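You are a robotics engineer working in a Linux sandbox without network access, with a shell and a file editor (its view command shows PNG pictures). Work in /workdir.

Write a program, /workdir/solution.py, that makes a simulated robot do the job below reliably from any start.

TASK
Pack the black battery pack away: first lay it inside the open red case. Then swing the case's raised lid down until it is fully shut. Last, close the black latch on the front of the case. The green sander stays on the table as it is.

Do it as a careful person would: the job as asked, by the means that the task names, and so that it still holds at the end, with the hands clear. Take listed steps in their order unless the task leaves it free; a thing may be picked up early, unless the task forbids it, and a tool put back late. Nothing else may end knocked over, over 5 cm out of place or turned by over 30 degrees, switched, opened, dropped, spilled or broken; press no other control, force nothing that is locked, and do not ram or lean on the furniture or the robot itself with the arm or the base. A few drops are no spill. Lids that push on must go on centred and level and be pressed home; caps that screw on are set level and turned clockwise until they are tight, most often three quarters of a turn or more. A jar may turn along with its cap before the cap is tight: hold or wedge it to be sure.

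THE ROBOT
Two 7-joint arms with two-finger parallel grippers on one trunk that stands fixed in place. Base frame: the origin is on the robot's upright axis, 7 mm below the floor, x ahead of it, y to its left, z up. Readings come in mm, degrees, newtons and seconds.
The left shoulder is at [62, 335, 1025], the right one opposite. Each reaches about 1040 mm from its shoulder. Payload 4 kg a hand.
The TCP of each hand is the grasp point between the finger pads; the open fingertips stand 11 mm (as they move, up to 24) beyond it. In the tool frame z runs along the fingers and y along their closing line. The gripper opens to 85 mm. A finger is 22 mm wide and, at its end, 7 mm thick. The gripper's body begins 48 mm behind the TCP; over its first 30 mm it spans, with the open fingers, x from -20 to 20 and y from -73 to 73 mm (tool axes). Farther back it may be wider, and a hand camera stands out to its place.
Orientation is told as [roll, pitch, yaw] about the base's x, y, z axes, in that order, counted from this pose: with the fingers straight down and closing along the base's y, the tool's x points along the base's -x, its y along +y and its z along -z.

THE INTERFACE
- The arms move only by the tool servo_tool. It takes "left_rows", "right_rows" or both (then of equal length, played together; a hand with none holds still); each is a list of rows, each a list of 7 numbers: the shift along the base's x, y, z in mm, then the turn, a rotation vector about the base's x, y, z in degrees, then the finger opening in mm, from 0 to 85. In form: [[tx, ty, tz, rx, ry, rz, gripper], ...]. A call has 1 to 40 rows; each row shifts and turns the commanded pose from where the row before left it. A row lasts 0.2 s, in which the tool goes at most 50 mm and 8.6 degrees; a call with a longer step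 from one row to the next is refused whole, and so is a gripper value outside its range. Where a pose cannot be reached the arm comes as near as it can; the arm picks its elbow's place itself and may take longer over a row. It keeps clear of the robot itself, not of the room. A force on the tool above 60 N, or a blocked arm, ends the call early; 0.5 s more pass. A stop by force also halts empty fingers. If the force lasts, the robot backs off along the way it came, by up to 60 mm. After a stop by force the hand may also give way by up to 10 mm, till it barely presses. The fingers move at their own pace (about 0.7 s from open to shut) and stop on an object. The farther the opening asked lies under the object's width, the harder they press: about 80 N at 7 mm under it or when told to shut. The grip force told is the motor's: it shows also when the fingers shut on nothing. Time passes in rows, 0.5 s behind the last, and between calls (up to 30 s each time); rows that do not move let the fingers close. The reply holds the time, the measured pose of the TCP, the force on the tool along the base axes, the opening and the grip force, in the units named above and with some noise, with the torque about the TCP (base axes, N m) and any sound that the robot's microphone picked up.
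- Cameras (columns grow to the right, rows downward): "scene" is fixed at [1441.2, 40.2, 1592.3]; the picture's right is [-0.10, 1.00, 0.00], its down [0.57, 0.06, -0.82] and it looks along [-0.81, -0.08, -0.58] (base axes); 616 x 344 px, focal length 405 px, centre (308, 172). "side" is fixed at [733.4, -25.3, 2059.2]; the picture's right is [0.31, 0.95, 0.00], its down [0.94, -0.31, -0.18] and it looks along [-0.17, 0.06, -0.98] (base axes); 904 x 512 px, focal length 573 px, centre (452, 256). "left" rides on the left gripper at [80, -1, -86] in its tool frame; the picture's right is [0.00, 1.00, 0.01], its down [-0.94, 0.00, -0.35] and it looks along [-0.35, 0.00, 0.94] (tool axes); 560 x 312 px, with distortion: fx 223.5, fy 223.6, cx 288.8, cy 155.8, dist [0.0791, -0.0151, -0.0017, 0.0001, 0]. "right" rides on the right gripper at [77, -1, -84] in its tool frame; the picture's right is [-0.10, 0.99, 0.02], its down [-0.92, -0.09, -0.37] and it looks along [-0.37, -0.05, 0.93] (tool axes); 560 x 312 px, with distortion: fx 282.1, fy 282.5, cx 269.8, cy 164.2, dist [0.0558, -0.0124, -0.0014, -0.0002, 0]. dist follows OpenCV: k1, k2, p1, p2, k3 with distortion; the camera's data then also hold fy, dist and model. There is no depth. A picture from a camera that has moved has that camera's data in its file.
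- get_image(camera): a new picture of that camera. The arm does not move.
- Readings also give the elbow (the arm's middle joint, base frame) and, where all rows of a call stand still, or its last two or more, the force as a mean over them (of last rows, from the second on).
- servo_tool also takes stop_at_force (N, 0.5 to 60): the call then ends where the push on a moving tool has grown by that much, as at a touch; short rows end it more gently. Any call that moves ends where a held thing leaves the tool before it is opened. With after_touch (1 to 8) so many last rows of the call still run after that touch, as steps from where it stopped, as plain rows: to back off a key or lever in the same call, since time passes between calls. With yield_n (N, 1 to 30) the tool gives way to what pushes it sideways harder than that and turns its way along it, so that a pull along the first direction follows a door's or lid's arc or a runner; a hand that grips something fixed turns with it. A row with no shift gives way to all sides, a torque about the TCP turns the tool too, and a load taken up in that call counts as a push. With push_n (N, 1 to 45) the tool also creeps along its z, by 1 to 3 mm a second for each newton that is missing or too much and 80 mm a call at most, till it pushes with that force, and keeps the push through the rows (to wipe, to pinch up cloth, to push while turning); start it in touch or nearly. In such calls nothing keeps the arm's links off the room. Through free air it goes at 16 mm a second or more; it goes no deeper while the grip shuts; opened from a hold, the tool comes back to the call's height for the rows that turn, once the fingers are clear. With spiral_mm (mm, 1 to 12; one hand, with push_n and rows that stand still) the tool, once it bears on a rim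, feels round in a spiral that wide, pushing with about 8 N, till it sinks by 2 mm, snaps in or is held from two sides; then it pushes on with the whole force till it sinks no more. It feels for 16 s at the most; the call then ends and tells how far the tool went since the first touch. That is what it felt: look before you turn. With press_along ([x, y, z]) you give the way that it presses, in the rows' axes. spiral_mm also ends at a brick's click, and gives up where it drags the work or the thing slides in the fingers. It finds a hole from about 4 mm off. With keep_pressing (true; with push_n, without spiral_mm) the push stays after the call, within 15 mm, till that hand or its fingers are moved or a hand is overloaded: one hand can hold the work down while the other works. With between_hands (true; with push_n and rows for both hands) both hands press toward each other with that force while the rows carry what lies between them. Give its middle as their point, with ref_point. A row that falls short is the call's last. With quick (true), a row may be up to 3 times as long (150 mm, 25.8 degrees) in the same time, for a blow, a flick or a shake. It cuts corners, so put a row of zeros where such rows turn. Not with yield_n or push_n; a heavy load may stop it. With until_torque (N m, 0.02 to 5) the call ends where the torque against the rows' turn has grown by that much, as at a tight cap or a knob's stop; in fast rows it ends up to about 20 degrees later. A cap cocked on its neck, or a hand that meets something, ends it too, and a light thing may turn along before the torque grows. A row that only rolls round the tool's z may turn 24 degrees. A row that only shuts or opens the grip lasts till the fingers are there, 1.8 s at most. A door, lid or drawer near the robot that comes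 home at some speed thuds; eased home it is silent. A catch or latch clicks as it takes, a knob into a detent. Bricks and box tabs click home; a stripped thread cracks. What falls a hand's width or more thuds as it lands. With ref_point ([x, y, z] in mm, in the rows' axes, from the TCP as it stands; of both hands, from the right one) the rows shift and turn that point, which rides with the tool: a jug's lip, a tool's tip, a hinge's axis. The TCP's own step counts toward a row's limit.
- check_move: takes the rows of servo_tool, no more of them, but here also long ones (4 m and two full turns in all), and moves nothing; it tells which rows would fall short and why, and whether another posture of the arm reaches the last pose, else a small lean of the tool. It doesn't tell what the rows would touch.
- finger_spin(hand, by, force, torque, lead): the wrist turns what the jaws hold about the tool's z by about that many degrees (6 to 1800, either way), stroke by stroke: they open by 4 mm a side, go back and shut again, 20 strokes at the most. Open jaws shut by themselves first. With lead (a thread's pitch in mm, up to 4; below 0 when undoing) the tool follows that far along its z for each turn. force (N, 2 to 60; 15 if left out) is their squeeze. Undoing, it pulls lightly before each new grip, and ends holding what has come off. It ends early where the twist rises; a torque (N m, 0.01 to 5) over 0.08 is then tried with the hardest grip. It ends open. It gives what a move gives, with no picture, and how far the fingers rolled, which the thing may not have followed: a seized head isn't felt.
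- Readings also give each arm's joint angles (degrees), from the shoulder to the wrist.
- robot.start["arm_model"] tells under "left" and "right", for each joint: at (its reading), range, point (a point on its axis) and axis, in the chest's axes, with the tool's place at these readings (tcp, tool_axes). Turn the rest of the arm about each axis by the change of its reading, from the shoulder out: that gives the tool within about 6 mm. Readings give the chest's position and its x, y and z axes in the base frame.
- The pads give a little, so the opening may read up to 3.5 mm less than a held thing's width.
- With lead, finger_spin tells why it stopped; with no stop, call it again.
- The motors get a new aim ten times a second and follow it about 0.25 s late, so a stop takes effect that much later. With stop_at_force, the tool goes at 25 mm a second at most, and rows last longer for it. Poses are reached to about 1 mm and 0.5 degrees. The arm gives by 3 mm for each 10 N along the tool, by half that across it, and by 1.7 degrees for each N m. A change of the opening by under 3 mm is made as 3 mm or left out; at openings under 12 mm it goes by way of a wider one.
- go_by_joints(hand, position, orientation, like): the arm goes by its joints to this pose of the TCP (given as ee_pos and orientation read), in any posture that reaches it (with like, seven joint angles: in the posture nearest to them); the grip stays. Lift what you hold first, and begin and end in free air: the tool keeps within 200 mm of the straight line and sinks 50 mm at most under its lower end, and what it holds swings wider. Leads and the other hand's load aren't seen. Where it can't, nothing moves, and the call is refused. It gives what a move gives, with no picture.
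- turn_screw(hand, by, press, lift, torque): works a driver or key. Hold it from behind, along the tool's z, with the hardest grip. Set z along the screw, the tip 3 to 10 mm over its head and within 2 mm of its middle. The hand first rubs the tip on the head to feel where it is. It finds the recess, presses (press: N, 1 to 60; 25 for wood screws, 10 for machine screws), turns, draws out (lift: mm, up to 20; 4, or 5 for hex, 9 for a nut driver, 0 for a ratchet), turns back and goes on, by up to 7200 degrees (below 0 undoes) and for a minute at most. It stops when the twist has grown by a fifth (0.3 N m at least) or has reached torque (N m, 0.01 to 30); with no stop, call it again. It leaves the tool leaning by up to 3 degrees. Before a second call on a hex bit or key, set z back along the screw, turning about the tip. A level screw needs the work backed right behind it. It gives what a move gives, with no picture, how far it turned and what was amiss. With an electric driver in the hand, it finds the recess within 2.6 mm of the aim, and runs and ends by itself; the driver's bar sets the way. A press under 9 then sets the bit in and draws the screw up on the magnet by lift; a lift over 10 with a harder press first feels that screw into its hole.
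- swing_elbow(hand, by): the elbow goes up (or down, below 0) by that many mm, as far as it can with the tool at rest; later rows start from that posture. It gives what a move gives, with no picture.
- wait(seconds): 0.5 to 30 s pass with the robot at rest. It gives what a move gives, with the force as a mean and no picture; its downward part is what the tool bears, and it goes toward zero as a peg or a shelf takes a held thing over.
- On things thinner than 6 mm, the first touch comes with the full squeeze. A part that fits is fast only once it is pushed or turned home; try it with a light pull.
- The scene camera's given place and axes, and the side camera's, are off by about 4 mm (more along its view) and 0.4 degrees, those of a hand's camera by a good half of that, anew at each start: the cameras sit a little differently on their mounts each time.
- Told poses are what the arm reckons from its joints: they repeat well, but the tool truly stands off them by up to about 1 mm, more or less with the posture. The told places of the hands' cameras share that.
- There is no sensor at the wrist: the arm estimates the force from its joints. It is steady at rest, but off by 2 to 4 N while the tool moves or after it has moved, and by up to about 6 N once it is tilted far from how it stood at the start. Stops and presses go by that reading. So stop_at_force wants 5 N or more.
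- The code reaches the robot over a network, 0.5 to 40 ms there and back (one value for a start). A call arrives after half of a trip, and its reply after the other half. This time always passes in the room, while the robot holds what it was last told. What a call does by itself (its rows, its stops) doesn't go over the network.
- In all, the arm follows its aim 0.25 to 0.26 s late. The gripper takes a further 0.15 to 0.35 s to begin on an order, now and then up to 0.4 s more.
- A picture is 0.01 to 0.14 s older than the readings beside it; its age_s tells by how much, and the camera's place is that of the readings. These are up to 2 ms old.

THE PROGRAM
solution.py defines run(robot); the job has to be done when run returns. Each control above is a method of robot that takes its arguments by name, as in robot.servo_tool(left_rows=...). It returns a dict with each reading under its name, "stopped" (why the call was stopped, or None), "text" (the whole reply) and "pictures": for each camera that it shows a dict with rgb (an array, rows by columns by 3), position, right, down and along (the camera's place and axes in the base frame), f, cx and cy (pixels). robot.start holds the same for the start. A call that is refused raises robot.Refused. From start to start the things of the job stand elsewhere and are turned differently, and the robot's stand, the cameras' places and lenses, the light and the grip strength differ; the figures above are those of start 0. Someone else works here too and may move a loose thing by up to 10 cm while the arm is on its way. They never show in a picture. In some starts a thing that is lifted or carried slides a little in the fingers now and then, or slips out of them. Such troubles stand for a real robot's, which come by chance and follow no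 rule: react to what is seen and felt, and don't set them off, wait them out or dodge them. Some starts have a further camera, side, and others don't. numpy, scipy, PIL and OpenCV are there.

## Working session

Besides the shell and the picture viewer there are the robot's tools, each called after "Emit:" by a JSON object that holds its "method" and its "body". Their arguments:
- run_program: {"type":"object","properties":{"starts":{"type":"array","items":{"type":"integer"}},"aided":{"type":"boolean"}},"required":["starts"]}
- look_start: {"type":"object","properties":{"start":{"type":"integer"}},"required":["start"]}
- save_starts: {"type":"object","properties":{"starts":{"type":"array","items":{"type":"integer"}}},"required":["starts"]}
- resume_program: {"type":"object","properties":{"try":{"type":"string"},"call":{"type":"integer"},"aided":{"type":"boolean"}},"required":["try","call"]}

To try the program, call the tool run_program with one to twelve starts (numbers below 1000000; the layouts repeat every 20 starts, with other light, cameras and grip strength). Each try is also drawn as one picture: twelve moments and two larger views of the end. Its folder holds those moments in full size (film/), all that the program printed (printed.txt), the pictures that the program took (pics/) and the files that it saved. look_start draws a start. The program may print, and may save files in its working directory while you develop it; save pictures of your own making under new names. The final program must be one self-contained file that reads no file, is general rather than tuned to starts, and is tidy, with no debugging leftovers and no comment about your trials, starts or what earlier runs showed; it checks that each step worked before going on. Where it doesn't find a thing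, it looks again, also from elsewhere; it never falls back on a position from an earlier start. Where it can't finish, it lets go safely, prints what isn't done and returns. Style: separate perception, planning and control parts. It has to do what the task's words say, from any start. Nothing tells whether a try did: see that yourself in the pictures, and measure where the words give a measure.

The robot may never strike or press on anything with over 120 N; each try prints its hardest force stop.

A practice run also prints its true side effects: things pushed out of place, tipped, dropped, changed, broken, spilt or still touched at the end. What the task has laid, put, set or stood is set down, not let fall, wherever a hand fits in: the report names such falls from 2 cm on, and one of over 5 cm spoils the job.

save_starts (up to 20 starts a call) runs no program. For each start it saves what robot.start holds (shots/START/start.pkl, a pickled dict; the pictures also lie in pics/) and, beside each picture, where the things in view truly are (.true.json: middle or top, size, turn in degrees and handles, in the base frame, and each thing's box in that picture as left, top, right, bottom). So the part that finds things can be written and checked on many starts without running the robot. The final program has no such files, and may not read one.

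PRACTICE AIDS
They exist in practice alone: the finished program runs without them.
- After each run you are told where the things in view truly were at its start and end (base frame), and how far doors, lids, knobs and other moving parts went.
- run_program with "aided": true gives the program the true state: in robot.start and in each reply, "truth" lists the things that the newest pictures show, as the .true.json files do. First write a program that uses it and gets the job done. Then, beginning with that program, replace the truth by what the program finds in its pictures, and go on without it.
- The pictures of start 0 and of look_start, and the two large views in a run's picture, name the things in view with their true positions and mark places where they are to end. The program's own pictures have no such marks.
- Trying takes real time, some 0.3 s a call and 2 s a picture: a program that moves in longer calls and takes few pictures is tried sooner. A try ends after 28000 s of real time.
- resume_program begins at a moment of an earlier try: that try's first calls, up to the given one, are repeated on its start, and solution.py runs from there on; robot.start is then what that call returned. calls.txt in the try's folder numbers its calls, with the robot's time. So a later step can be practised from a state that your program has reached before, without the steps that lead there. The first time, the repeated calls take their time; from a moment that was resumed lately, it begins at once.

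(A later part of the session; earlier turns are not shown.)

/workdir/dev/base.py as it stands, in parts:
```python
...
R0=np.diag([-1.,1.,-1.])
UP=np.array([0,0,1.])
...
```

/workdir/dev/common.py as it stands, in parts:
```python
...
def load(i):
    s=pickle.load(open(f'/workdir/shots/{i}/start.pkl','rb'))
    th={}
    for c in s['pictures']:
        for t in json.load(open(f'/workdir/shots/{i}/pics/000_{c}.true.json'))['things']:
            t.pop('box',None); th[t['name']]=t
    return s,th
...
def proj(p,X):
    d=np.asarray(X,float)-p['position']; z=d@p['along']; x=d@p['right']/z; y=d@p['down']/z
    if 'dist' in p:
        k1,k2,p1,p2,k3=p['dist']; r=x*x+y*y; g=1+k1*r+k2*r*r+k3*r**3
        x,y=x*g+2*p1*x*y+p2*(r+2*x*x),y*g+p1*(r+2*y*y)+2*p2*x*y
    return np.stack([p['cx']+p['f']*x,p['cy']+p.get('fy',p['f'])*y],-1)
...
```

Emit:
{"method": "run_program", "body": {"starts": [20,21,22,23,24,27,28,29], "aided": true}}

```text
start 20: the program ran to its end; ended at 99 s after 67 calls; force stops 0; side effects: none; picture: runs/007_start20/film.png
truly, at the start (base frame, mm): battery pack middle [374.0, -107.0, 812.0], turned 79.0 degrees; red router bit case top [866.0, -11.0, 793.0], turned 168.0 degrees; router bit case lid middle [822.0, -225.0, 988.0], turned to 105.0 degrees (shut 0.0, open 105.0); router bit case latch middle [783.0, 181.0, 836.0], turned to 80.0 degrees (shut 0.0, open 80.0)
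truly, at the end (base frame, mm): battery pack middle [816.0, 22.0, 818.0], turned 155.0 degrees; red router bit case top [867.0, -14.0, 793.0], turned 168.0 degrees; router bit case lid middle [867.0, -14.0, 891.0], turned to -0.0 degrees (shut 0.0, open 105.0); router bit case latch middle [781.0, 162.0, 852.0], turned to 5.4 degrees (shut 0.0, open 80.0); detail sander pad middle [655.0, 71.0, 831.0], turned to 0.0 degrees (shut 0.0, open 360.0); detail sander switch middle [582.0, 24.0, 855.0], turned to -0.0 degrees (shut 0.0, open 36.0); detail sander middle [548.0, -2.0, 818.0], turned -56.0 degrees; router bit case middle [872.0, 10.0, 821.0], turned 168.0 degrees; timber batten middle [993.0, -290.0, 797.0], turned 161.0 degrees; timber stud middle [1052.0, -378.0, 839.0], turned -12.0 degrees
truly, parts that move: router bit case lid turns from 0 (shut) to 105 (open) degrees: 105 at the start, -0 to 105 on the way, -0 at the end; router bit case latch turns from 0 (shut) to 80 (open) degrees: 80 at the start, 4.1 to 80 on the way, 5.4 at the end; detail sander switch turns from 0 (shut) to 36 (open) degrees: -0 at the start, -0 to -0 on the way, -0 at the end; detail sander pad turns from 0 (shut) to 360 (open) degrees: 0 at the start, 0 to 0 on the way, 0 at the end

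start 21: the program ran to its end; ended at 97 s after 67 calls; force stops 0; side effects: none; picture: runs/007_start21/film.png
truly, at the start (base frame, mm): battery pack middle [352.0, -104.0, 724.0], turned -149.0 degrees; red router bit case top [802.0, 24.0, 707.0], turned 175.0 degrees; router bit case lid middle [785.0, -170.0, 881.0], turned to 105.0 degrees (shut 0.0, open 105.0); router bit case latch middle [708.0, 187.0, 745.0], turned to 80.0 degrees (shut 0.0, open 80.0); detail sander switch middle [547.0, 38.0, 762.0], turned to -0.0 degrees (shut 0.0, open 36.0)
truly, at the end (base frame, mm): battery pack middle [753.0, 49.0, 729.0], turned 155.0 degrees; red router bit case top [802.0, 20.0, 707.0], turned 175.0 degrees; router bit case lid middle [802.0, 21.0, 795.0], turned to -0.0 degrees (shut 0.0, open 105.0); router bit case latch middle [707.0, 168.0, 759.0], turned to 6.1 degrees (shut 0.0, open 80.0); detail sander pad middle [608.0, 85.0, 740.0], turned to 0.1 degrees (shut 0.0, open 360.0); detail sander switch middle [547.0, 38.0, 762.0], turned to -0.0 degrees (shut 0.0, open 36.0); detail sander middle [519.0, 12.0, 729.0], turned -51.0 degrees; router bit case middle [804.0, 43.0, 732.0], turned 175.0 degrees; timber batten middle [940.0, -208.0, 710.0], turned 166.0 degrees; timber stud middle [1005.0, -282.0, 746.0], turned -7.0 degrees
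truly, parts that move: router bit case lid turns from 0 (shut) to 105 (open) degrees: 105 at the start, -0 to 105 on the way, -0 at the end; router bit case latch turns from 0 (shut) to 80 (open) degrees: 80 at the start, 4.7 to 80 on the way, 6.1 at the end; detail sander switch turns from 0 (shut) to 36 (open) degrees: -0 at the start, -0 to -0 on the way, -0 at the end; detail sander pad turns from 0 (shut) to 360 (open) degrees: 0 at the start, 0 to 0.1 on the way, 0.1 at the end

start 22: the program ran to its end; ended at 100 s after 67 calls; force stops 0; side effects: none; picture: runs/007_start22/film.png
truly, at the start (base frame, mm): battery pack middle [387.0, -159.0, 800.0], turned 3.0 degrees; red router bit case top [868.0, 29.0, 781.0], turned 173.0 degrees; router bit case lid middle [840.0, -185.0, 975.0], turned to 105.0 degrees (shut 0.0, open 105.0); router bit case latch middle [771.0, 213.0, 824.0], turned to 80.0 degrees (shut 0.0, open 80.0)
truly, at the end (base frame, mm): battery pack middle [818.0, 56.0, 806.0], turned -24.0 degrees; red router bit case top [869.0, 23.0, 781.0], turned 173.0 degrees; router bit case lid middle [869.0, 24.0, 879.0], turned to -0.0 degrees (shut 0.0, open 105.0); router bit case latch middle [770.0, 191.0, 840.0], turned to 5.5 degrees (shut 0.0, open 80.0); detail sander switch middle [571.0, 28.0, 843.0], turned to -0.0 degrees (shut 0.0, open 36.0); detail sander pad middle [637.0, 84.0, 819.0], turned to 0.0 degrees (shut 0.0, open 360.0); detail sander middle [540.0, -1.0, 806.0], turned -49.0 degrees; router bit case middle [872.0, 48.0, 809.0], turned 173.0 degrees; timber batten middle [1016.0, -228.0, 785.0], turned 168.0 degrees; timber stud middle [1085.0, -307.0, 827.0], turned -5.0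 degrees
truly, parts that move: router bit case lid turns from 0 (shut) to 105 (open) degrees: 105 at the start, -0 to 105 on the way, -0 at the end; router bit case latch turns from 0 (shut) to 80 (open) degrees: 80 at the start, 4.1 to 80 on the way, 5.5 at the end; detail sander pad turns from 0 (shut) to 360 (open) degrees: 0 at the start, 0 to 0 on the way, 0 at the end; detail sander switch turns from 0 (shut) to 36 (open) degrees: -0 at the start, -0 to -0 on the way, -0 at the end

start 23: the program ran to its end; ended at 98 s after 67 calls; force stops 0; side effects: none; picture: runs/007_start23/film.png
truly, at the start (base frame, mm): battery pack middle [412.0, -126.0, 814.0], turned 175.0 degrees; red router bit case top [867.0, 66.0, 795.0], turned 177.0 degrees; router bit case lid middle [854.0, -156.0, 994.0], turned to 105.0 degrees (shut 0.0, open 105.0); router bit case latch middle [754.0, 249.0, 839.0], turned to 80.0 degrees (shut 0.0, open 80.0)
truly, at the end (base frame, mm): battery pack middle [480.0, -139.0, 814.0], turned -176.0 degrees; red router bit case top [869.0, 52.0, 795.0], turned 178.0 degrees; router bit case lid middle [869.0, 52.0, 895.0], turned to -0.0 degrees (shut 0.0, open 105.0); router bit case latch middle [752.0, 214.0, 855.0], turned to 5.3 degrees (shut 0.0, open 80.0); detail sander pad middle [640.0, 119.0, 833.0], turned to 0.0 degrees (shut 0.0, open 360.0); detail sander switch middle [571.0, 63.0, 859.0], turned to -0.0 degrees (shut 0.0, open 36.0); detail sander middle [540.0, 33.0, 821.0], turned -49.0 degrees; router bit case middle [870.0, 77.0, 824.0], turned 178.0 degrees; timber batten middle [1028.0, -204.0, 799.0], turned 168.0 degrees; timber stud middle [1102.0, -283.0, 842.0], turned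 -5.0 degrees
truly, parts that move: router bit case lid turns from 0 (shut) to 105 (open) degrees: 105 at the start, -0 to 105 on the way, -0 at the end; router bit case latch turns from 0 (shut) to 80 (open) degrees: 80 at the start, 3.2 to 80 on the way, 5.3 at the end; detail sander switch turns from 0 (shut) to 36 (open) degrees: -0 at the start, -0 to -0 on the way, -0 at the end; detail sander pad turns from 0 (shut) to 360 (open) degrees: 0 at the start, 0 to 0 on the way, 0 at the end

start 24: the program ran to its end; ended at 83 s after 53 calls; force stops 0; side effects: none; picture: runs/007_start24/film.png
truly, at the start (base frame, mm): battery pack middle [392.0, -40.0, 743.0], turned 103.0 degrees; red router bit case top [830.0, 79.0, 725.0], turned 169.0 degrees; router bit case lid middle [791.0, -120.0, 906.0], turned to 105.0 degrees (shut 0.0, open 105.0); router bit case latch middle [751.0, 257.0, 765.0], turned to 80.0 degrees (shut 0.0, open 80.0); detail sander switch middle [565.0, 86.0, 783.0], turned to -0.0 degrees (shut 0.0, open 36.0)
truly, at the end (base frame, mm): battery pack middle [781.0, 111.0, 749.0], turned 156.0 degrees; red router bit case top [830.0, 77.0, 725.0], turned 169.0 degrees; router bit case lid middle [829.0, 78.0, 817.0], turned to -0.0 degrees (shut 0.0, open 105.0); router bit case latch middle [746.0, 238.0, 780.0], turned to 0.0 degrees (shut 0.0, open 80.0); detail sander switch middle [565.0, 86.0, 783.0], turned to -0.0 degrees (shut 0.0, open 36.0); detail sander pad middle [626.0, 139.0, 760.0], turned to -0.0 degrees (shut 0.0, open 360.0); detail sander middle [537.0, 58.0, 749.0], turned -48.0 degrees; router bit case middle [834.0, 100.0, 752.0], turned 169.0 degrees; timber batten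 middle [987.0, -146.0, 729.0], turned 170.0 degrees; timber stud middle [1052.0, -215.0, 768.0], turned -4.0 degrees
truly, parts that move: router bit case lid turns from 0 (shut) to 105 (open) degrees: 105 at the start, -0 to 105 on the way, -0 at the end; router bit case latch turns from 0 (shut) to 80 (open) degrees: 80 at the start, -0 to 80 on the way, 0 at the end; detail sander switch turns from 0 (shut) to 36 (open) degrees: -0 at the start, -0 to -0 on the way, -0 at the end; detail sander pad turns from 0 (shut) to 360 (open) degrees: 0 at the start, 0 to 0 on the way, -0 at the end

start 27: the program ran to its end; ended at 96 s after 67 calls; force stops 0; side effects: none; picture: runs/007_start27/film.png
truly, at the start (base frame, mm): battery pack middle [430.0, -126.0, 745.0], turned 174.0 degrees; red router bit case top [827.0, -14.0, 728.0], turned 170.0 degrees; router bit case lid middle [791.0, -215.0, 910.0], turned to 105.0 degrees (shut 0.0, open 105.0); router bit case latch middle [745.0, 164.0, 768.0], turned to 80.0 degrees (shut 0.0, open 80.0)
truly, at the end (base frame, mm): battery pack middle [525.0, -146.0, 745.0], turned 174.0 degrees; red router bit case top [827.0, -18.0, 728.0], turned 170.0 degrees; router bit case lid middle [826.0, -18.0, 819.0], turned to -0.0 degrees (shut 0.0, open 105.0); router bit case latch middle [741.0, 144.0, 782.0], turned to 5.8 degrees (shut 0.0, open 80.0); detail sander pad middle [632.0, 68.0, 763.0], turned to -0.3 degrees (shut 0.0, open 360.0); detail sander switch middle [563.0, 24.0, 786.0], turned to -0.0 degrees (shut 0.0, open 36.0); detail sander middle [531.0, 0.0, 751.0], turned -56.0 degrees; router bit case middle [831.0, 5.0, 754.0], turned 170.0 degrees; timber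 batten middle [949.0, -270.0, 731.0], turned 161.0 degrees; timber stud middle [1007.0, -350.0, 771.0], turned -12.0 degrees
truly, parts that move: router bit case lid turns from 0 (shut) to 105 (open) degrees: 105 at the start, -0 to 105 on the way, -0 at the end; router bit case latch turns from 0 (shut) to 80 (open) degrees: 80 at the start, 3.5 to 80 on the way, 5.8 at the end; detail sander switch turns from 0 (shut) to 36 (open) degrees: -0 at the start, -0 to -0 on the way, -0 at the end; detail sander pad turns from 0 (shut) to 360 (open) degrees: -0.3 at the start, -0.3 to -0.3 on the way, -0.3 at the end

start 28: the program ran to its end; ended at 99 s after 67 calls; force stops 0; side effects: none; picture: runs/007_start28/film.png
truly, at the start (base frame, mm): battery pack middle [333.0, -171.0, 802.0], turned 92.0 degrees; red router bit case top [824.0, -56.0, 784.0], turned 167.0 degrees; router bit case lid middle [774.0, -266.0, 977.0], turned to 105.0 degrees (shut 0.0, open 105.0); router bit case latch middle [747.0, 137.0, 826.0], turned to 80.0 degrees (shut 0.0, open 80.0); detail sander switch middle [537.0, -40.0, 845.0], turned to -0.0 degrees (shut 0.0, open 36.0)
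truly, at the end (base frame, mm): battery pack middle [775.0, -23.0, 808.0], turned 155.0 degrees; red router bit case top [824.0, -60.0, 784.0], turned 167.0 degrees; router bit case lid middle [824.0, -59.0, 881.0], turned to -0.0 degrees (shut 0.0, open 105.0); router bit case latch middle [742.0, 116.0, 842.0], turned to 5.4 degrees (shut 0.0, open 80.0); detail sander switch middle [537.0, -40.0, 845.0], turned to -0.0 degrees (shut 0.0, open 36.0); detail sander middle [504.0, -66.0, 808.0], turned -55.0 degrees; detail sander pad middle [609.0, 8.0, 821.0], turned to 0.0 degrees (shut 0.0, open 360.0); router bit case middle [829.0, -36.0, 812.0], turned 167.0 degrees; timber batten middle [952.0, -344.0, 788.0], turned 162.0 degrees; timber stud middle [1009.0, -428.0, 829.0], turned -11.0 degrees
truly, parts that move: router bit case lid turns from 0 (shut) to 105 (open) degrees: 105 at the start, -0 to 105 on the way, -0 at the end; router bit case latch turns from 0 (shut) to 80 (open) degrees: 80 at the start, 3.6 to 80 on the way, 5.4 at the end; detail sander switch turns from 0 (shut) to 36 (open) degrees: -0 at the start, -0 to -0 on the way, -0 at the end; detail sander pad turns from 0 (shut) to 360 (open) degrees: 0 at the start, 0 to 0 on the way, 0 at the end

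start 29: the program ran to its end; ended at 96 s after 67 calls; force stops 0; side effects: none; picture: runs/007_start29/film.png
truly, at the start (base frame, mm): battery pack middle [404.0, -101.0, 747.0], turned -78.0 degrees; red router bit case top [826.0, 33.0, 729.0], turned 168.0 degrees; router bit case lid middle [784.0, -163.0, 908.0], turned to 105.0 degrees (shut 0.0, open 105.0); router bit case latch middle [751.0, 210.0, 769.0], turned to 80.0 degrees (shut 0.0, open 80.0)
truly, at the end (base frame, mm): battery pack middle [780.0, 63.0, 752.0], turned -24.0 degrees; red router bit case top [826.0, 28.0, 729.0], turned 168.0 degrees; router bit case lid middle [826.0, 28.0, 819.0], turned to -0.0 degrees (shut 0.0, open 105.0); router bit case latch middle [747.0, 189.0, 783.0], turned to 5.9 degrees (shut 0.0, open 80.0); detail sander switch middle [563.0, 33.0, 786.0], turned to -0.0 degrees (shut 0.0, open 36.0); detail sander middle [536.0, 4.0, 752.0], turned -46.0 degrees; detail sander pad middle [622.0, 86.0, 764.0], turned to 0.2 degrees (shut 0.0, open 360.0); router bit case middle [831.0, 50.0, 755.0], turned 168.0 degrees; timber batten middle [982.0, -189.0, 733.0], turned 171.0 degrees; timber stud middle [1050.0, -257.0, 772.0], turned -3.0 degrees
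truly, parts that move: router bit case lid turns from 0 (shut) to 105 (open) degrees: 105 at the start, -0 to 105 on the way, -0 at the end; router bit case latch turns from 0 (shut) to 80 (open) degrees: 80 at the start, 3.8 to 80 on the way, 5.9 at the end; detail sander pad turns from 0 (shut) to 360 (open) degrees: 0 at the start, 0 to 0.2 on the way, 0.2 at the end; detail sander switch turns from 0 (shut) to 36 (open) degrees: -0 at the start, -0 to -0 on the way, -0 at the end
```

```bash
cd /workdir; grep -h -E '^(jump|elbow|pre|out|away|brace)' runs/006_start33/log.txt | sed -E 's/ at \[[^]]*\]//' | cut -c1-200; grep -E "reach|left the tool|ajar" runs/00[67]_start*/log.txt | sed -E 's/ at \[.* J / /; s/, \[.*//' | cut -c1-200; grep -h '^out' runs/00[67]_start*/log.txt | grep -c thud; grep -E '^down' runs/00[67]_start*/log.txt | sed -E 's/ t .* err/ /; s/ F .*//'
```

```text
jump left 11.4 [ 606.4   32.1 1098.5] [14.8, 16.2, -16.6, 95.5, 8.9, 24.1, -5.2] None
elbow 35.3 [41.9, 21.8, 4.4, 111.1, 21.1, -3.1, -22.4] ['left hand out of reach, approached as far as the arm can: row 1']
pre left t 40.1 err [ 0.1 -0.3  0.5] F [-1.6, 0.3, -0.9] gap 80.5 J [ 88  36  15 103 -81 -44  56] stop  {}
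out left t 54.2 err [-1.1 -1.6 -2.3] F [-1.4, -2.5, -0.2] gap 80.5 J [  7  64 -18 122  18 -70 -60] stop  {'heard': 'thud'}
away left t 57.6 err [-0.7  0.5 -0.5] F [-1.6, -1.9, 0.4] gap 85.3 J [ -7  54   9  88  98 -73 -41] stop  {}
elbow 58.4 [-7.2, 53.8, 8.5, 88.3, 97.7, -73.0, -40.7] ['left hand out of reach, approached as far as the arm can: row 1']
jump right 66.0 [ 569.3 -239.4 1070.1] [-31.3, 6.7, -35.4, 114.3, -31.4, 20.0, 45.8] None
brace right t 70.5 err [ 0.1 -0.9 -0. ] F [-2.5, -3.7, -1.0] gap 0.0 J [-28  51 -46 130 -22 -37  54] stop  {}
runs/006_start26/log.txt:elbow 35.2 [35.9, 14.7, 9.2, 98.2, 22.5, 19.9, -30.6] ['left hand out of reach, approached as far as the arm can: row 1']
runs/006_start26/log.txt:   >> ajar [('e lid', 3.0
runs/006_start26/log.txt:elbow 57.4 [-17.6, 40.3, 20.4, 96.8, 94.6, -77.3, -47.4] ['left hand out of reach, approached as far as the arm can: row 1']
runs/006_start33/log.txt:elbow 35.3 [41.9, 21.8, 4.4, 111.1, 21.1, -3.1, -22.4] ['left hand out of reach, approached as far as the arm can: row 1']
runs/006_start33/log.txt:   >> ajar [('e lid', 3.2
runs/006_start33/log.txt:elbow 58.4 [-7.2, 53.8, 8.5, 88.3, 97.7, -73.0, -40.7] ['left hand out of reach, approached as far as the arm can: row 1']
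runs/006_start37/log.txt:elbow 35.1 [38.1, 21.0, 9.1, 88.4, 17.7, 22.4, -26.3] ['left hand out of reach, approached as far as the arm can: row 1']
runs/006_start37/log.txt:   >> ajar [('e lid', 3.3
runs/006_start37/log.txt:elbow 57.0 [-10.9, 43.0, 19.6, 89.5, 92.6, -74.6, -53.1] ['left hand out of reach, approached as far as the arm can: row 1']
runs/006_start39/log.txt:elbow 36.1 [62.0, 15.2, 31.6, 120.9, -64.4, -5.9, 49.2] ['left hand out of reach, approached as far as the arm can: row 1']
runs/006_start39/log.txt:   >> ajar [('e lid', 3.3
runs/007_start20/log.txt:elbow 35.5 [30.0, 18.6, 0.2, 94.6, 9.1, 17.5, -11.3] ['left hand out of reach, approached as far as the arm can: row 1']
runs/007_start20/log.txt:   >> ajar [('e lid', 2.9
runs/007_start20/log.txt:elbow 58.9 [-14.0, 47.8, 13.4, 80.7, 99.1, -77.0, -54.9] ['left hand out of reach, approached as far as the arm can: row 1']
runs/007_start21/log.txt:elbow 37.3 [52.9, 24.8, 23.2, 113.6, -27.0, -6.2, 12.1] ['left hand out of reach, approached as far as the arm can: row 1']
runs/007_start21/log.txt:   >> ajar [('e lid', 3.7
runs/007_start21/log.txt:elbow 58.0 [-18.5, 49.6, 6.0, 106.5, 87.4, -66.3, -26.6] ['left hand out of reach, approached as far as the arm can: row 1']
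runs/007_start22/log.txt:elbow 36.9 [32.8, 18.2, 5.3, 98.1, 11.9, 14.6, -16.4] ['left hand out of reach, approached as far as the arm can: row 1']
runs/007_start22/log.txt:   >> ajar [('e lid', 3.4
runs/007_start22/log.txt:elbow 57.5 [-14.3, 46.7, 17.3, 86.8, 96.0, -77.5, -50.6] ['left hand out of reach, approached as far as the arm can: row 1']
runs/007_start23/log.txt:elbow 34.8 [37.6, 15.2, 11.3, 98.5, 12.9, 17.4, -19.8] ['left hand out of reach, approached as far as the arm can: row 1']
runs/007_start23/log.txt:   >> ajar [('e lid', 3.0
runs/007_start23/log.txt:elbow 56.8 [-19.0, 41.8, 15.2, 92.8, 97.3, -75.6, -49.2] ['left hand out of reach, approached as far as the arm can: row 1']
runs/007_start24/log.txt:elbow 33.7 [8.9, 19.8, -13.9, 113.9, 5.3, -3.3, 1.2] ['left hand out of reach, approached as far as the arm can: row 1']
runs/007_start24/log.txt:   >> ajar [('e lid', 3.4
runs/007_start24/log.txt:elbow 53.0 [-25.0, 55.2, 6.9, 82.2, 103.3, -76.0, -44.7] ['left hand out of reach, approached as far as the arm can: row 1']
runs/007_start27/log.txt:elbow 34.6 [45.6, 23.0, 16.3, 107.0, 7.7, 1.1, -16.2] ['left hand out of reach, approached as far as the arm can: row 1']
runs/007_start27/log.txt:   >> ajar [('e lid', 3.3
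runs/007_start27/log.txt:elbow 56.5 [-10.5, 51.3, 15.7, 94.0, 90.4, -74.5, -38.8] ['left hand out of reach, approached as far as the arm can: row 1']
runs/007_start28/log.txt:elbow 35.4 [39.4, 17.5, 4.0, 98.9, 20.6, 14.7, -26.0] ['left hand out of reach, approached as far as the arm can: row 1']
runs/007_start28/log.txt:   >> ajar [('e lid', 3.2
runs/007_start28/log.txt:elbow 57.9 [-7.0, 45.5, 19.0, 90.0, 94.5, -77.9, -48.9] ['left hand out of reach, approached as far as the arm can: row 1']
runs/007_start29/log.txt:elbow 33.7 [23.2, 20.6, -2.8, 111.5, 5.8, -2.6, -4.6] ['left hand out of reach, approached as far as the arm can: row 1']
runs/007_start29/log.txt:   >> ajar [('e lid', 3.5
runs/007_start29/log.txt:elbow 54.1 [-27.3, 54.2, -5.2, 85.0, 107.6, -65.9, -45.4] ['left hand out of reach, approached as far as the arm can: row 1']
12
runs/006_start26/log.txt:down left  [ 0.8 -0.6  0. ]
runs/006_start33/log.txt:down left  [-0.6 -0.3 22.4]
runs/006_start37/log.txt:down left  [ 0.6 -0.3 -0.3]
runs/006_start39/log.txt:down left  [ 0.2 -0.2  0.9]
runs/007_start20/log.txt:down left  [-0.4  0.1 -0.7]
runs/007_start21/log.txt:down left  [0.3 0.6 0.3]
runs/007_start22/log.txt:down left  [-0.8  0.  17.5]
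runs/007_start23/log.txt:down left  [-0.3 -0.7 34.1]
runs/007_start24/log.txt:down left  [ 0.4 -0.3 12.4]
runs/007_start27/log.txt:down left  [-0.4 -0.4 -0.4]
runs/007_start28/log.txt:down left  [-0.3  0.7 -0.5]
runs/007_start29/log.txt:down left  [ 0.  -0.7 10.5]
```

```bash
cd /workdir && f(){ sed -E 's/ J \[[^]]*\]//; s/ stop  \{\}//; s/the force on the tool changed by as much as//; s/.*\(. pack./pack/' | cut -c1-170; }; grep -A15 '^push' runs/007_start22/log.txt | f; for s in 23 27; do echo $s; grep -A6 '^over' runs/007_start$s/log.txt | f; done; cd dev; cat >> common.py <<'E'
import glob
def data(pat):
    return {int(f.split('start')[-1].split('/')[0]):pickle.load(open(f,'rb')) for f in sorted(glob.glob(f'/workdir/runs/{pat}_start*/data.pkl'))}
def sheet(ims,cols,w,out='/workdir/dev/m.png',labels=None):
    h=w*312//560; L=[]
    for i,im in enumerate(ims):
        if im.ndim==2: im=np.dstack([im]*3)
        im=cv2.resize(np.ascontiguousarray(im),(w,h),interpolation=cv2.INTER_AREA)
        if labels: cv2.putText(im,str(labels[i]),(4,14),0,0.45,(255,255,0),1)
        L.append(im)
    while len(L)%cols: L.append(np.zeros_like(L[0]))
    cv2.imwrite(out,np.vstack([np.hstack(L[i:i+cols]) for i in range(0,len(L),cols)])[:,:,::-1])
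E
python3 - <<'E'
from common import *
D=data('00[67]'); ims=[];lab=[]
for k,d in D.items():
    for t,c,p,th,r in d:
        if t=='bat2': ims.append(p['rgb']);lab.append(k);break
sheet(ims,4,400,labels=lab)
E
```

```text
push left t 83.7 at [758.6 221.5 866. ] err [ 1.9 21.6 -0.8] F [2.2, 1.5, 0.5] gap 0.0 stop stopped in row 25 (left hand):   {}
more left t 84.6 at [758.8 221.1 865.8] err [ 0.5  1.6 -0.2] F [2.0, 3.1, -0.5] gap 0.0
[-4.6, -0.8, 0.0]
more left t 85.5 at [758.6 220.4 866. ] err [0.1 1.3 0.2] F [2.2, 5.2, 0.0] gap 0.0
[-4.6, -0.8, 0.0]
more left t 86.5 at [758.5 220.2 866. ] err [0.2 1.8 0. ] F [3.1, 6.0, -0.2] gap 0.0
[-4.6, -0.8, -0.1]
more left t 87.4 at [758.6 219.7 866. ] err [0.4 1.5 0. ] F [1.9, 7.7, 0.5] gap 0.0
[-4.2, -1.2, -0.3]
more left t 88.3 at [758.1 218.8 865.8] err [-0.2  1.1 -0.2] F [1.3, 9.6, 1.4] gap 0.0
[-4.1, -1.9, -0.1]
more left t 89.2 at [758.2 217.9 865.8] err [0.4 1.1 0. ] F [0.7, 12.0, 1.3] gap 0.0
[-3.8, -2.8, -0.4]
more left t 90.2 at [758.  217.  866.4] err [0.1 1.1 0.6] F [0.5, 11.8, 1.7] gap 0.0
[-3.9, -3.6, -0.3]
more left t 91.1 at [758.3 216.  866.1] err [ 0.6  1.  -0.3] F [0.5, 15.1, 2.3] gap 0.0
23
over left t 15.0 at [ 387.5 -123.4  925.3] err [0.4 0.4 1.3] F [1.0, 0.4, -1.2] gap 85.3
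pack, None, [412.0, -126.0, 814.0])]
hover left t 16.4 at [ 412.1 -125.8  874.4] err [ 0.1  0.2 -0.6] F [-0.8, 0.7, -0.2] gap 72.3
pack, None, [471.0, -111.0, 814.0])]
down left t 18.3 at [ 411.7 -126.7  854.1] err [-0.3 -0.7 34.1] F [-1.6, 0.5, 1.2] gap 72.8 stop stopped in row 4 (left hand):  w {}
lift left t 21.3 at [ 410.7 -125.5  934.4] err [-1.3  0.5 -5.6] F [-0.6, -0.4, -2.1] gap 0.0
pack, None, [480.0, -139.0, 814.0])]
27
over left t 14.7 at [ 405.4 -122.8  856. ] err [0.3 0.6 1. ] F [1.1, 0.8, -0.1] gap 85.2
pack, None, [430.0, -126.0, 745.0])]
hover left t 15.9 at [ 429.1 -125.9  804.9] err [-0.9  0.1 -1.1] F [-0.7, 0.7, -1.9] gap 67.2
pack, None, [492.0, -139.0, 745.0])]
down left t 18.6 at [ 429.6 -126.4  750.6] err [-0.4 -0.4 -0.4] F [0.1, 0.8, 0.1] gap 67.2
lift left t 21.9 at [ 430.2 -125.5  871.1] err [0.2 0.5 0.1] F [1.3, 0.1, -1.5] gap 0.0
pack, None, [525.0, -146.0, 745.0])]
```

View /workdir/dev/m.png

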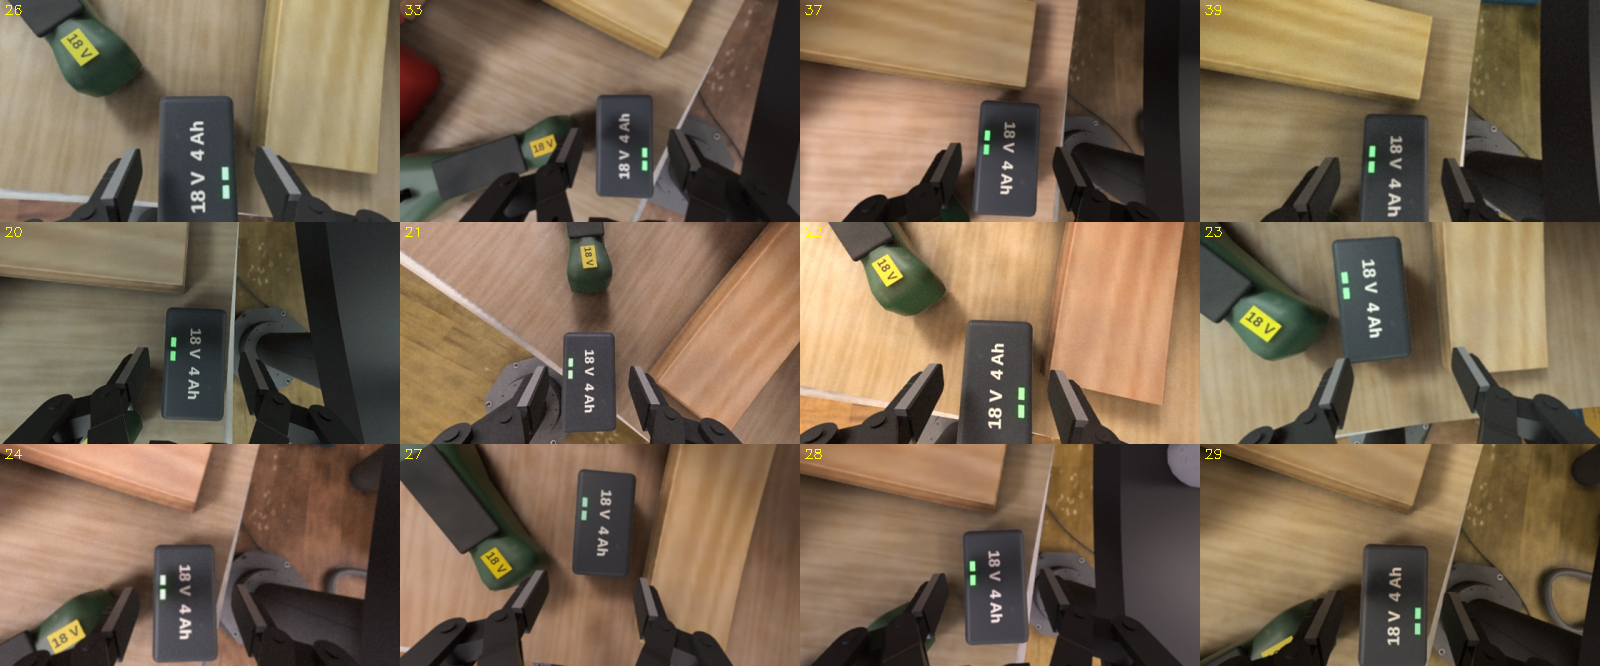

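```bash
cd /workdir/dev && python3 - <<'E'
from common import *
D=data('00[67]'); ims=[];lab=[]
def red(im):
    f=cv2.GaussianBlur(im.astype(np.float32),(0,0),0.8); return (f[...,0]-f[...,1])/(f[...,0]+f[...,1]+20)
def vis(im):
    r=red(im); o=np.zeros_like(im); o[r>0.15]=(0,0,120); o[r>0.22]=(0,130,130); o[r>0.3]=(0,200,0); o[r>0.36]=(255,200,0); o[r>0.45]=(255,0,0); return o
for i in (2,4,8,9,13,15,16,19):
    s,_=load(i); ims.append(vis(s['pictures']['scene']['rgb'])); lab.append(i)
for tag in('survey','shut'):
  for k,d in list(D.items())[:8]:
    for t,c,p,th,r in d:
        if t==tag and c=='left': ims.append(vis(p['rgb']));lab.append(k);break
sheet(ims,6,260,labels=lab)
E
```

```text
(no output)
```

View /workdir/dev/m.png

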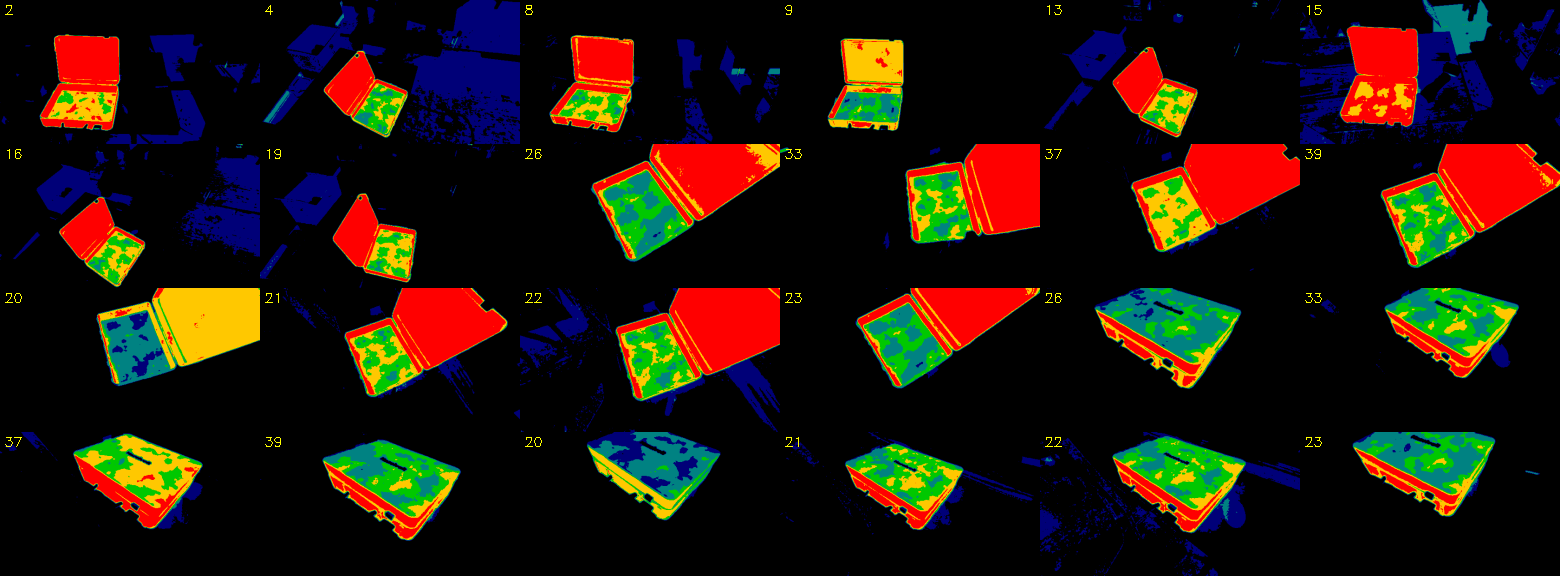

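```bash
cd /workdir/dev && python3 - <<'E'
from common import *
np.set_printoptions(precision=2,suppress=True,linewidth=200)
D=data('00[67]')
def feats(c):
    l=np.log(np.array(c,float)+8); return np.array([np.exp(l[0])-8,l[0]-l[2],l[1]-(l[0]+l[2])/2])
def samp(p,X):
    m=proj(p,X).round().astype(int); ok=(m[:,0]>=0)&(m[:,0]<p['rgb'].shape[1])&(m[:,1]>=0)&(m[:,1]<p['rgb'].shape[0]); m=m[ok]
    return np.median(p['rgb'][m[:,1],m[:,0]],0) if len(m) else np.full(3,np.nan)
rows=[];ims=[]
for k,d in D.items():
    last=d[-1][3]; sa=last['detail sander']; sw=last['detail sander switch']
    for t,c,p,th,r in d:
        if (t,c) in(('bat0','left'),('start','right')):
            b=th['battery pack']; a=np.radians(b['yaw']); e=np.array([np.cos(a),np.sin(a),0]); f=np.cross(UP,e)
            top=np.array([*b['centre'][:2],b['foot_top_z'][1]]); G=np.random.uniform(-1,1,(200,2))
            bat=samp(p,top+G[:,:1]*e*40+G[:,1:]*f*22)
            ax=np.array(sw['axis']); sc=np.array([*sa['centre'][:2],sa['foot_top_z'][1]-5])
            grip=samp(p,sc+ax*(-20+G[:,:1]*15)+np.cross(UP,ax)*G[:,1:]*5)
            tail=samp(p,sc+ax*(-103+G[:,:1]*4)+np.cross(UP,ax)*G[:,1:]*12)
            tab=samp(p,top-UP*48+[10,130,0]+np.c_[G*20,np.zeros(200)])
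            rows.append(np.r_[feats(bat),feats(tab),feats(grip),feats(tail)])
        if (t,c)==('start','left') and len(ims)<8:
            R=Rot.from_euler('xyz',r['left_orientation'],degrees=True).as_matrix()@R0; P=np.array(r['left_ee_pos'])
            im=cv2.resize((255*(p['rgb']/255)**.6).astype(np.uint8),None,fx=3,fy=3,interpolation=cv2.INTER_CUBIC); cr=[]
            for s in(-1,1):
                q=proj(p,P+np.array([[-11,s*42.5,-26],[-11,s*42.5,11],[11,s*42.5,11],[11,s*42.5,-26]])@R.T)*3
                cv2.polylines(im,[q.round().astype(np.int32)],True,(0,255,0),1)
                x0=int(q[1,0])+(-230 if s<0 else -50); y0=min(int(q[2,1])-60,936-312); cr.append(im[y0:y0+312,x0:x0+280])
            ims.append(np.hstack(cr))
rows=np.array(rows); print('bat(R,warm,green) table grip tail'); print(np.nanpercentile(rows,[0,10,50,90,100],axis=0))
print('rel table: lum,warm,green', np.nanpercentile(np.c_[np.log(rows[:,0]/rows[:,3]),rows[:,1]-rows[:,4],rows[:,2]-rows[:,5],rows[:,11]-rows[:,5]],[0,50,100],axis=0))
sheet(ims[:6],3,480)
E
```

```text
bat(R,warm,green) table grip tail
[[ 45.    -0.2   -0.08 141.     0.16  -0.08  50.    -0.13  -0.06  46.    -0.09   0.14]
 [ 56.    -0.17  -0.06 146.3    0.23  -0.03  54.3   -0.1   -0.05  54.3    0.14   0.18]
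 [ 68.5   -0.08  -0.02 174.5    0.34   0.01  65.     0.    -0.01 115.75   0.54   0.28]
 [ 81.25   0.03   0.02 216.1    0.43   0.08  77.1    0.12   0.04 183.4    1.02   0.45]
 [ 95.     0.08   0.05 231.     0.54   0.08  83.     0.16   0.05 244.     1.31   0.62]]
rel table: lum,warm,green [[-1.21 -0.48 -0.08  0.14]
 [-0.95 -0.4  -0.04  0.25]
 [-0.81 -0.33  0.    0.63]]
```

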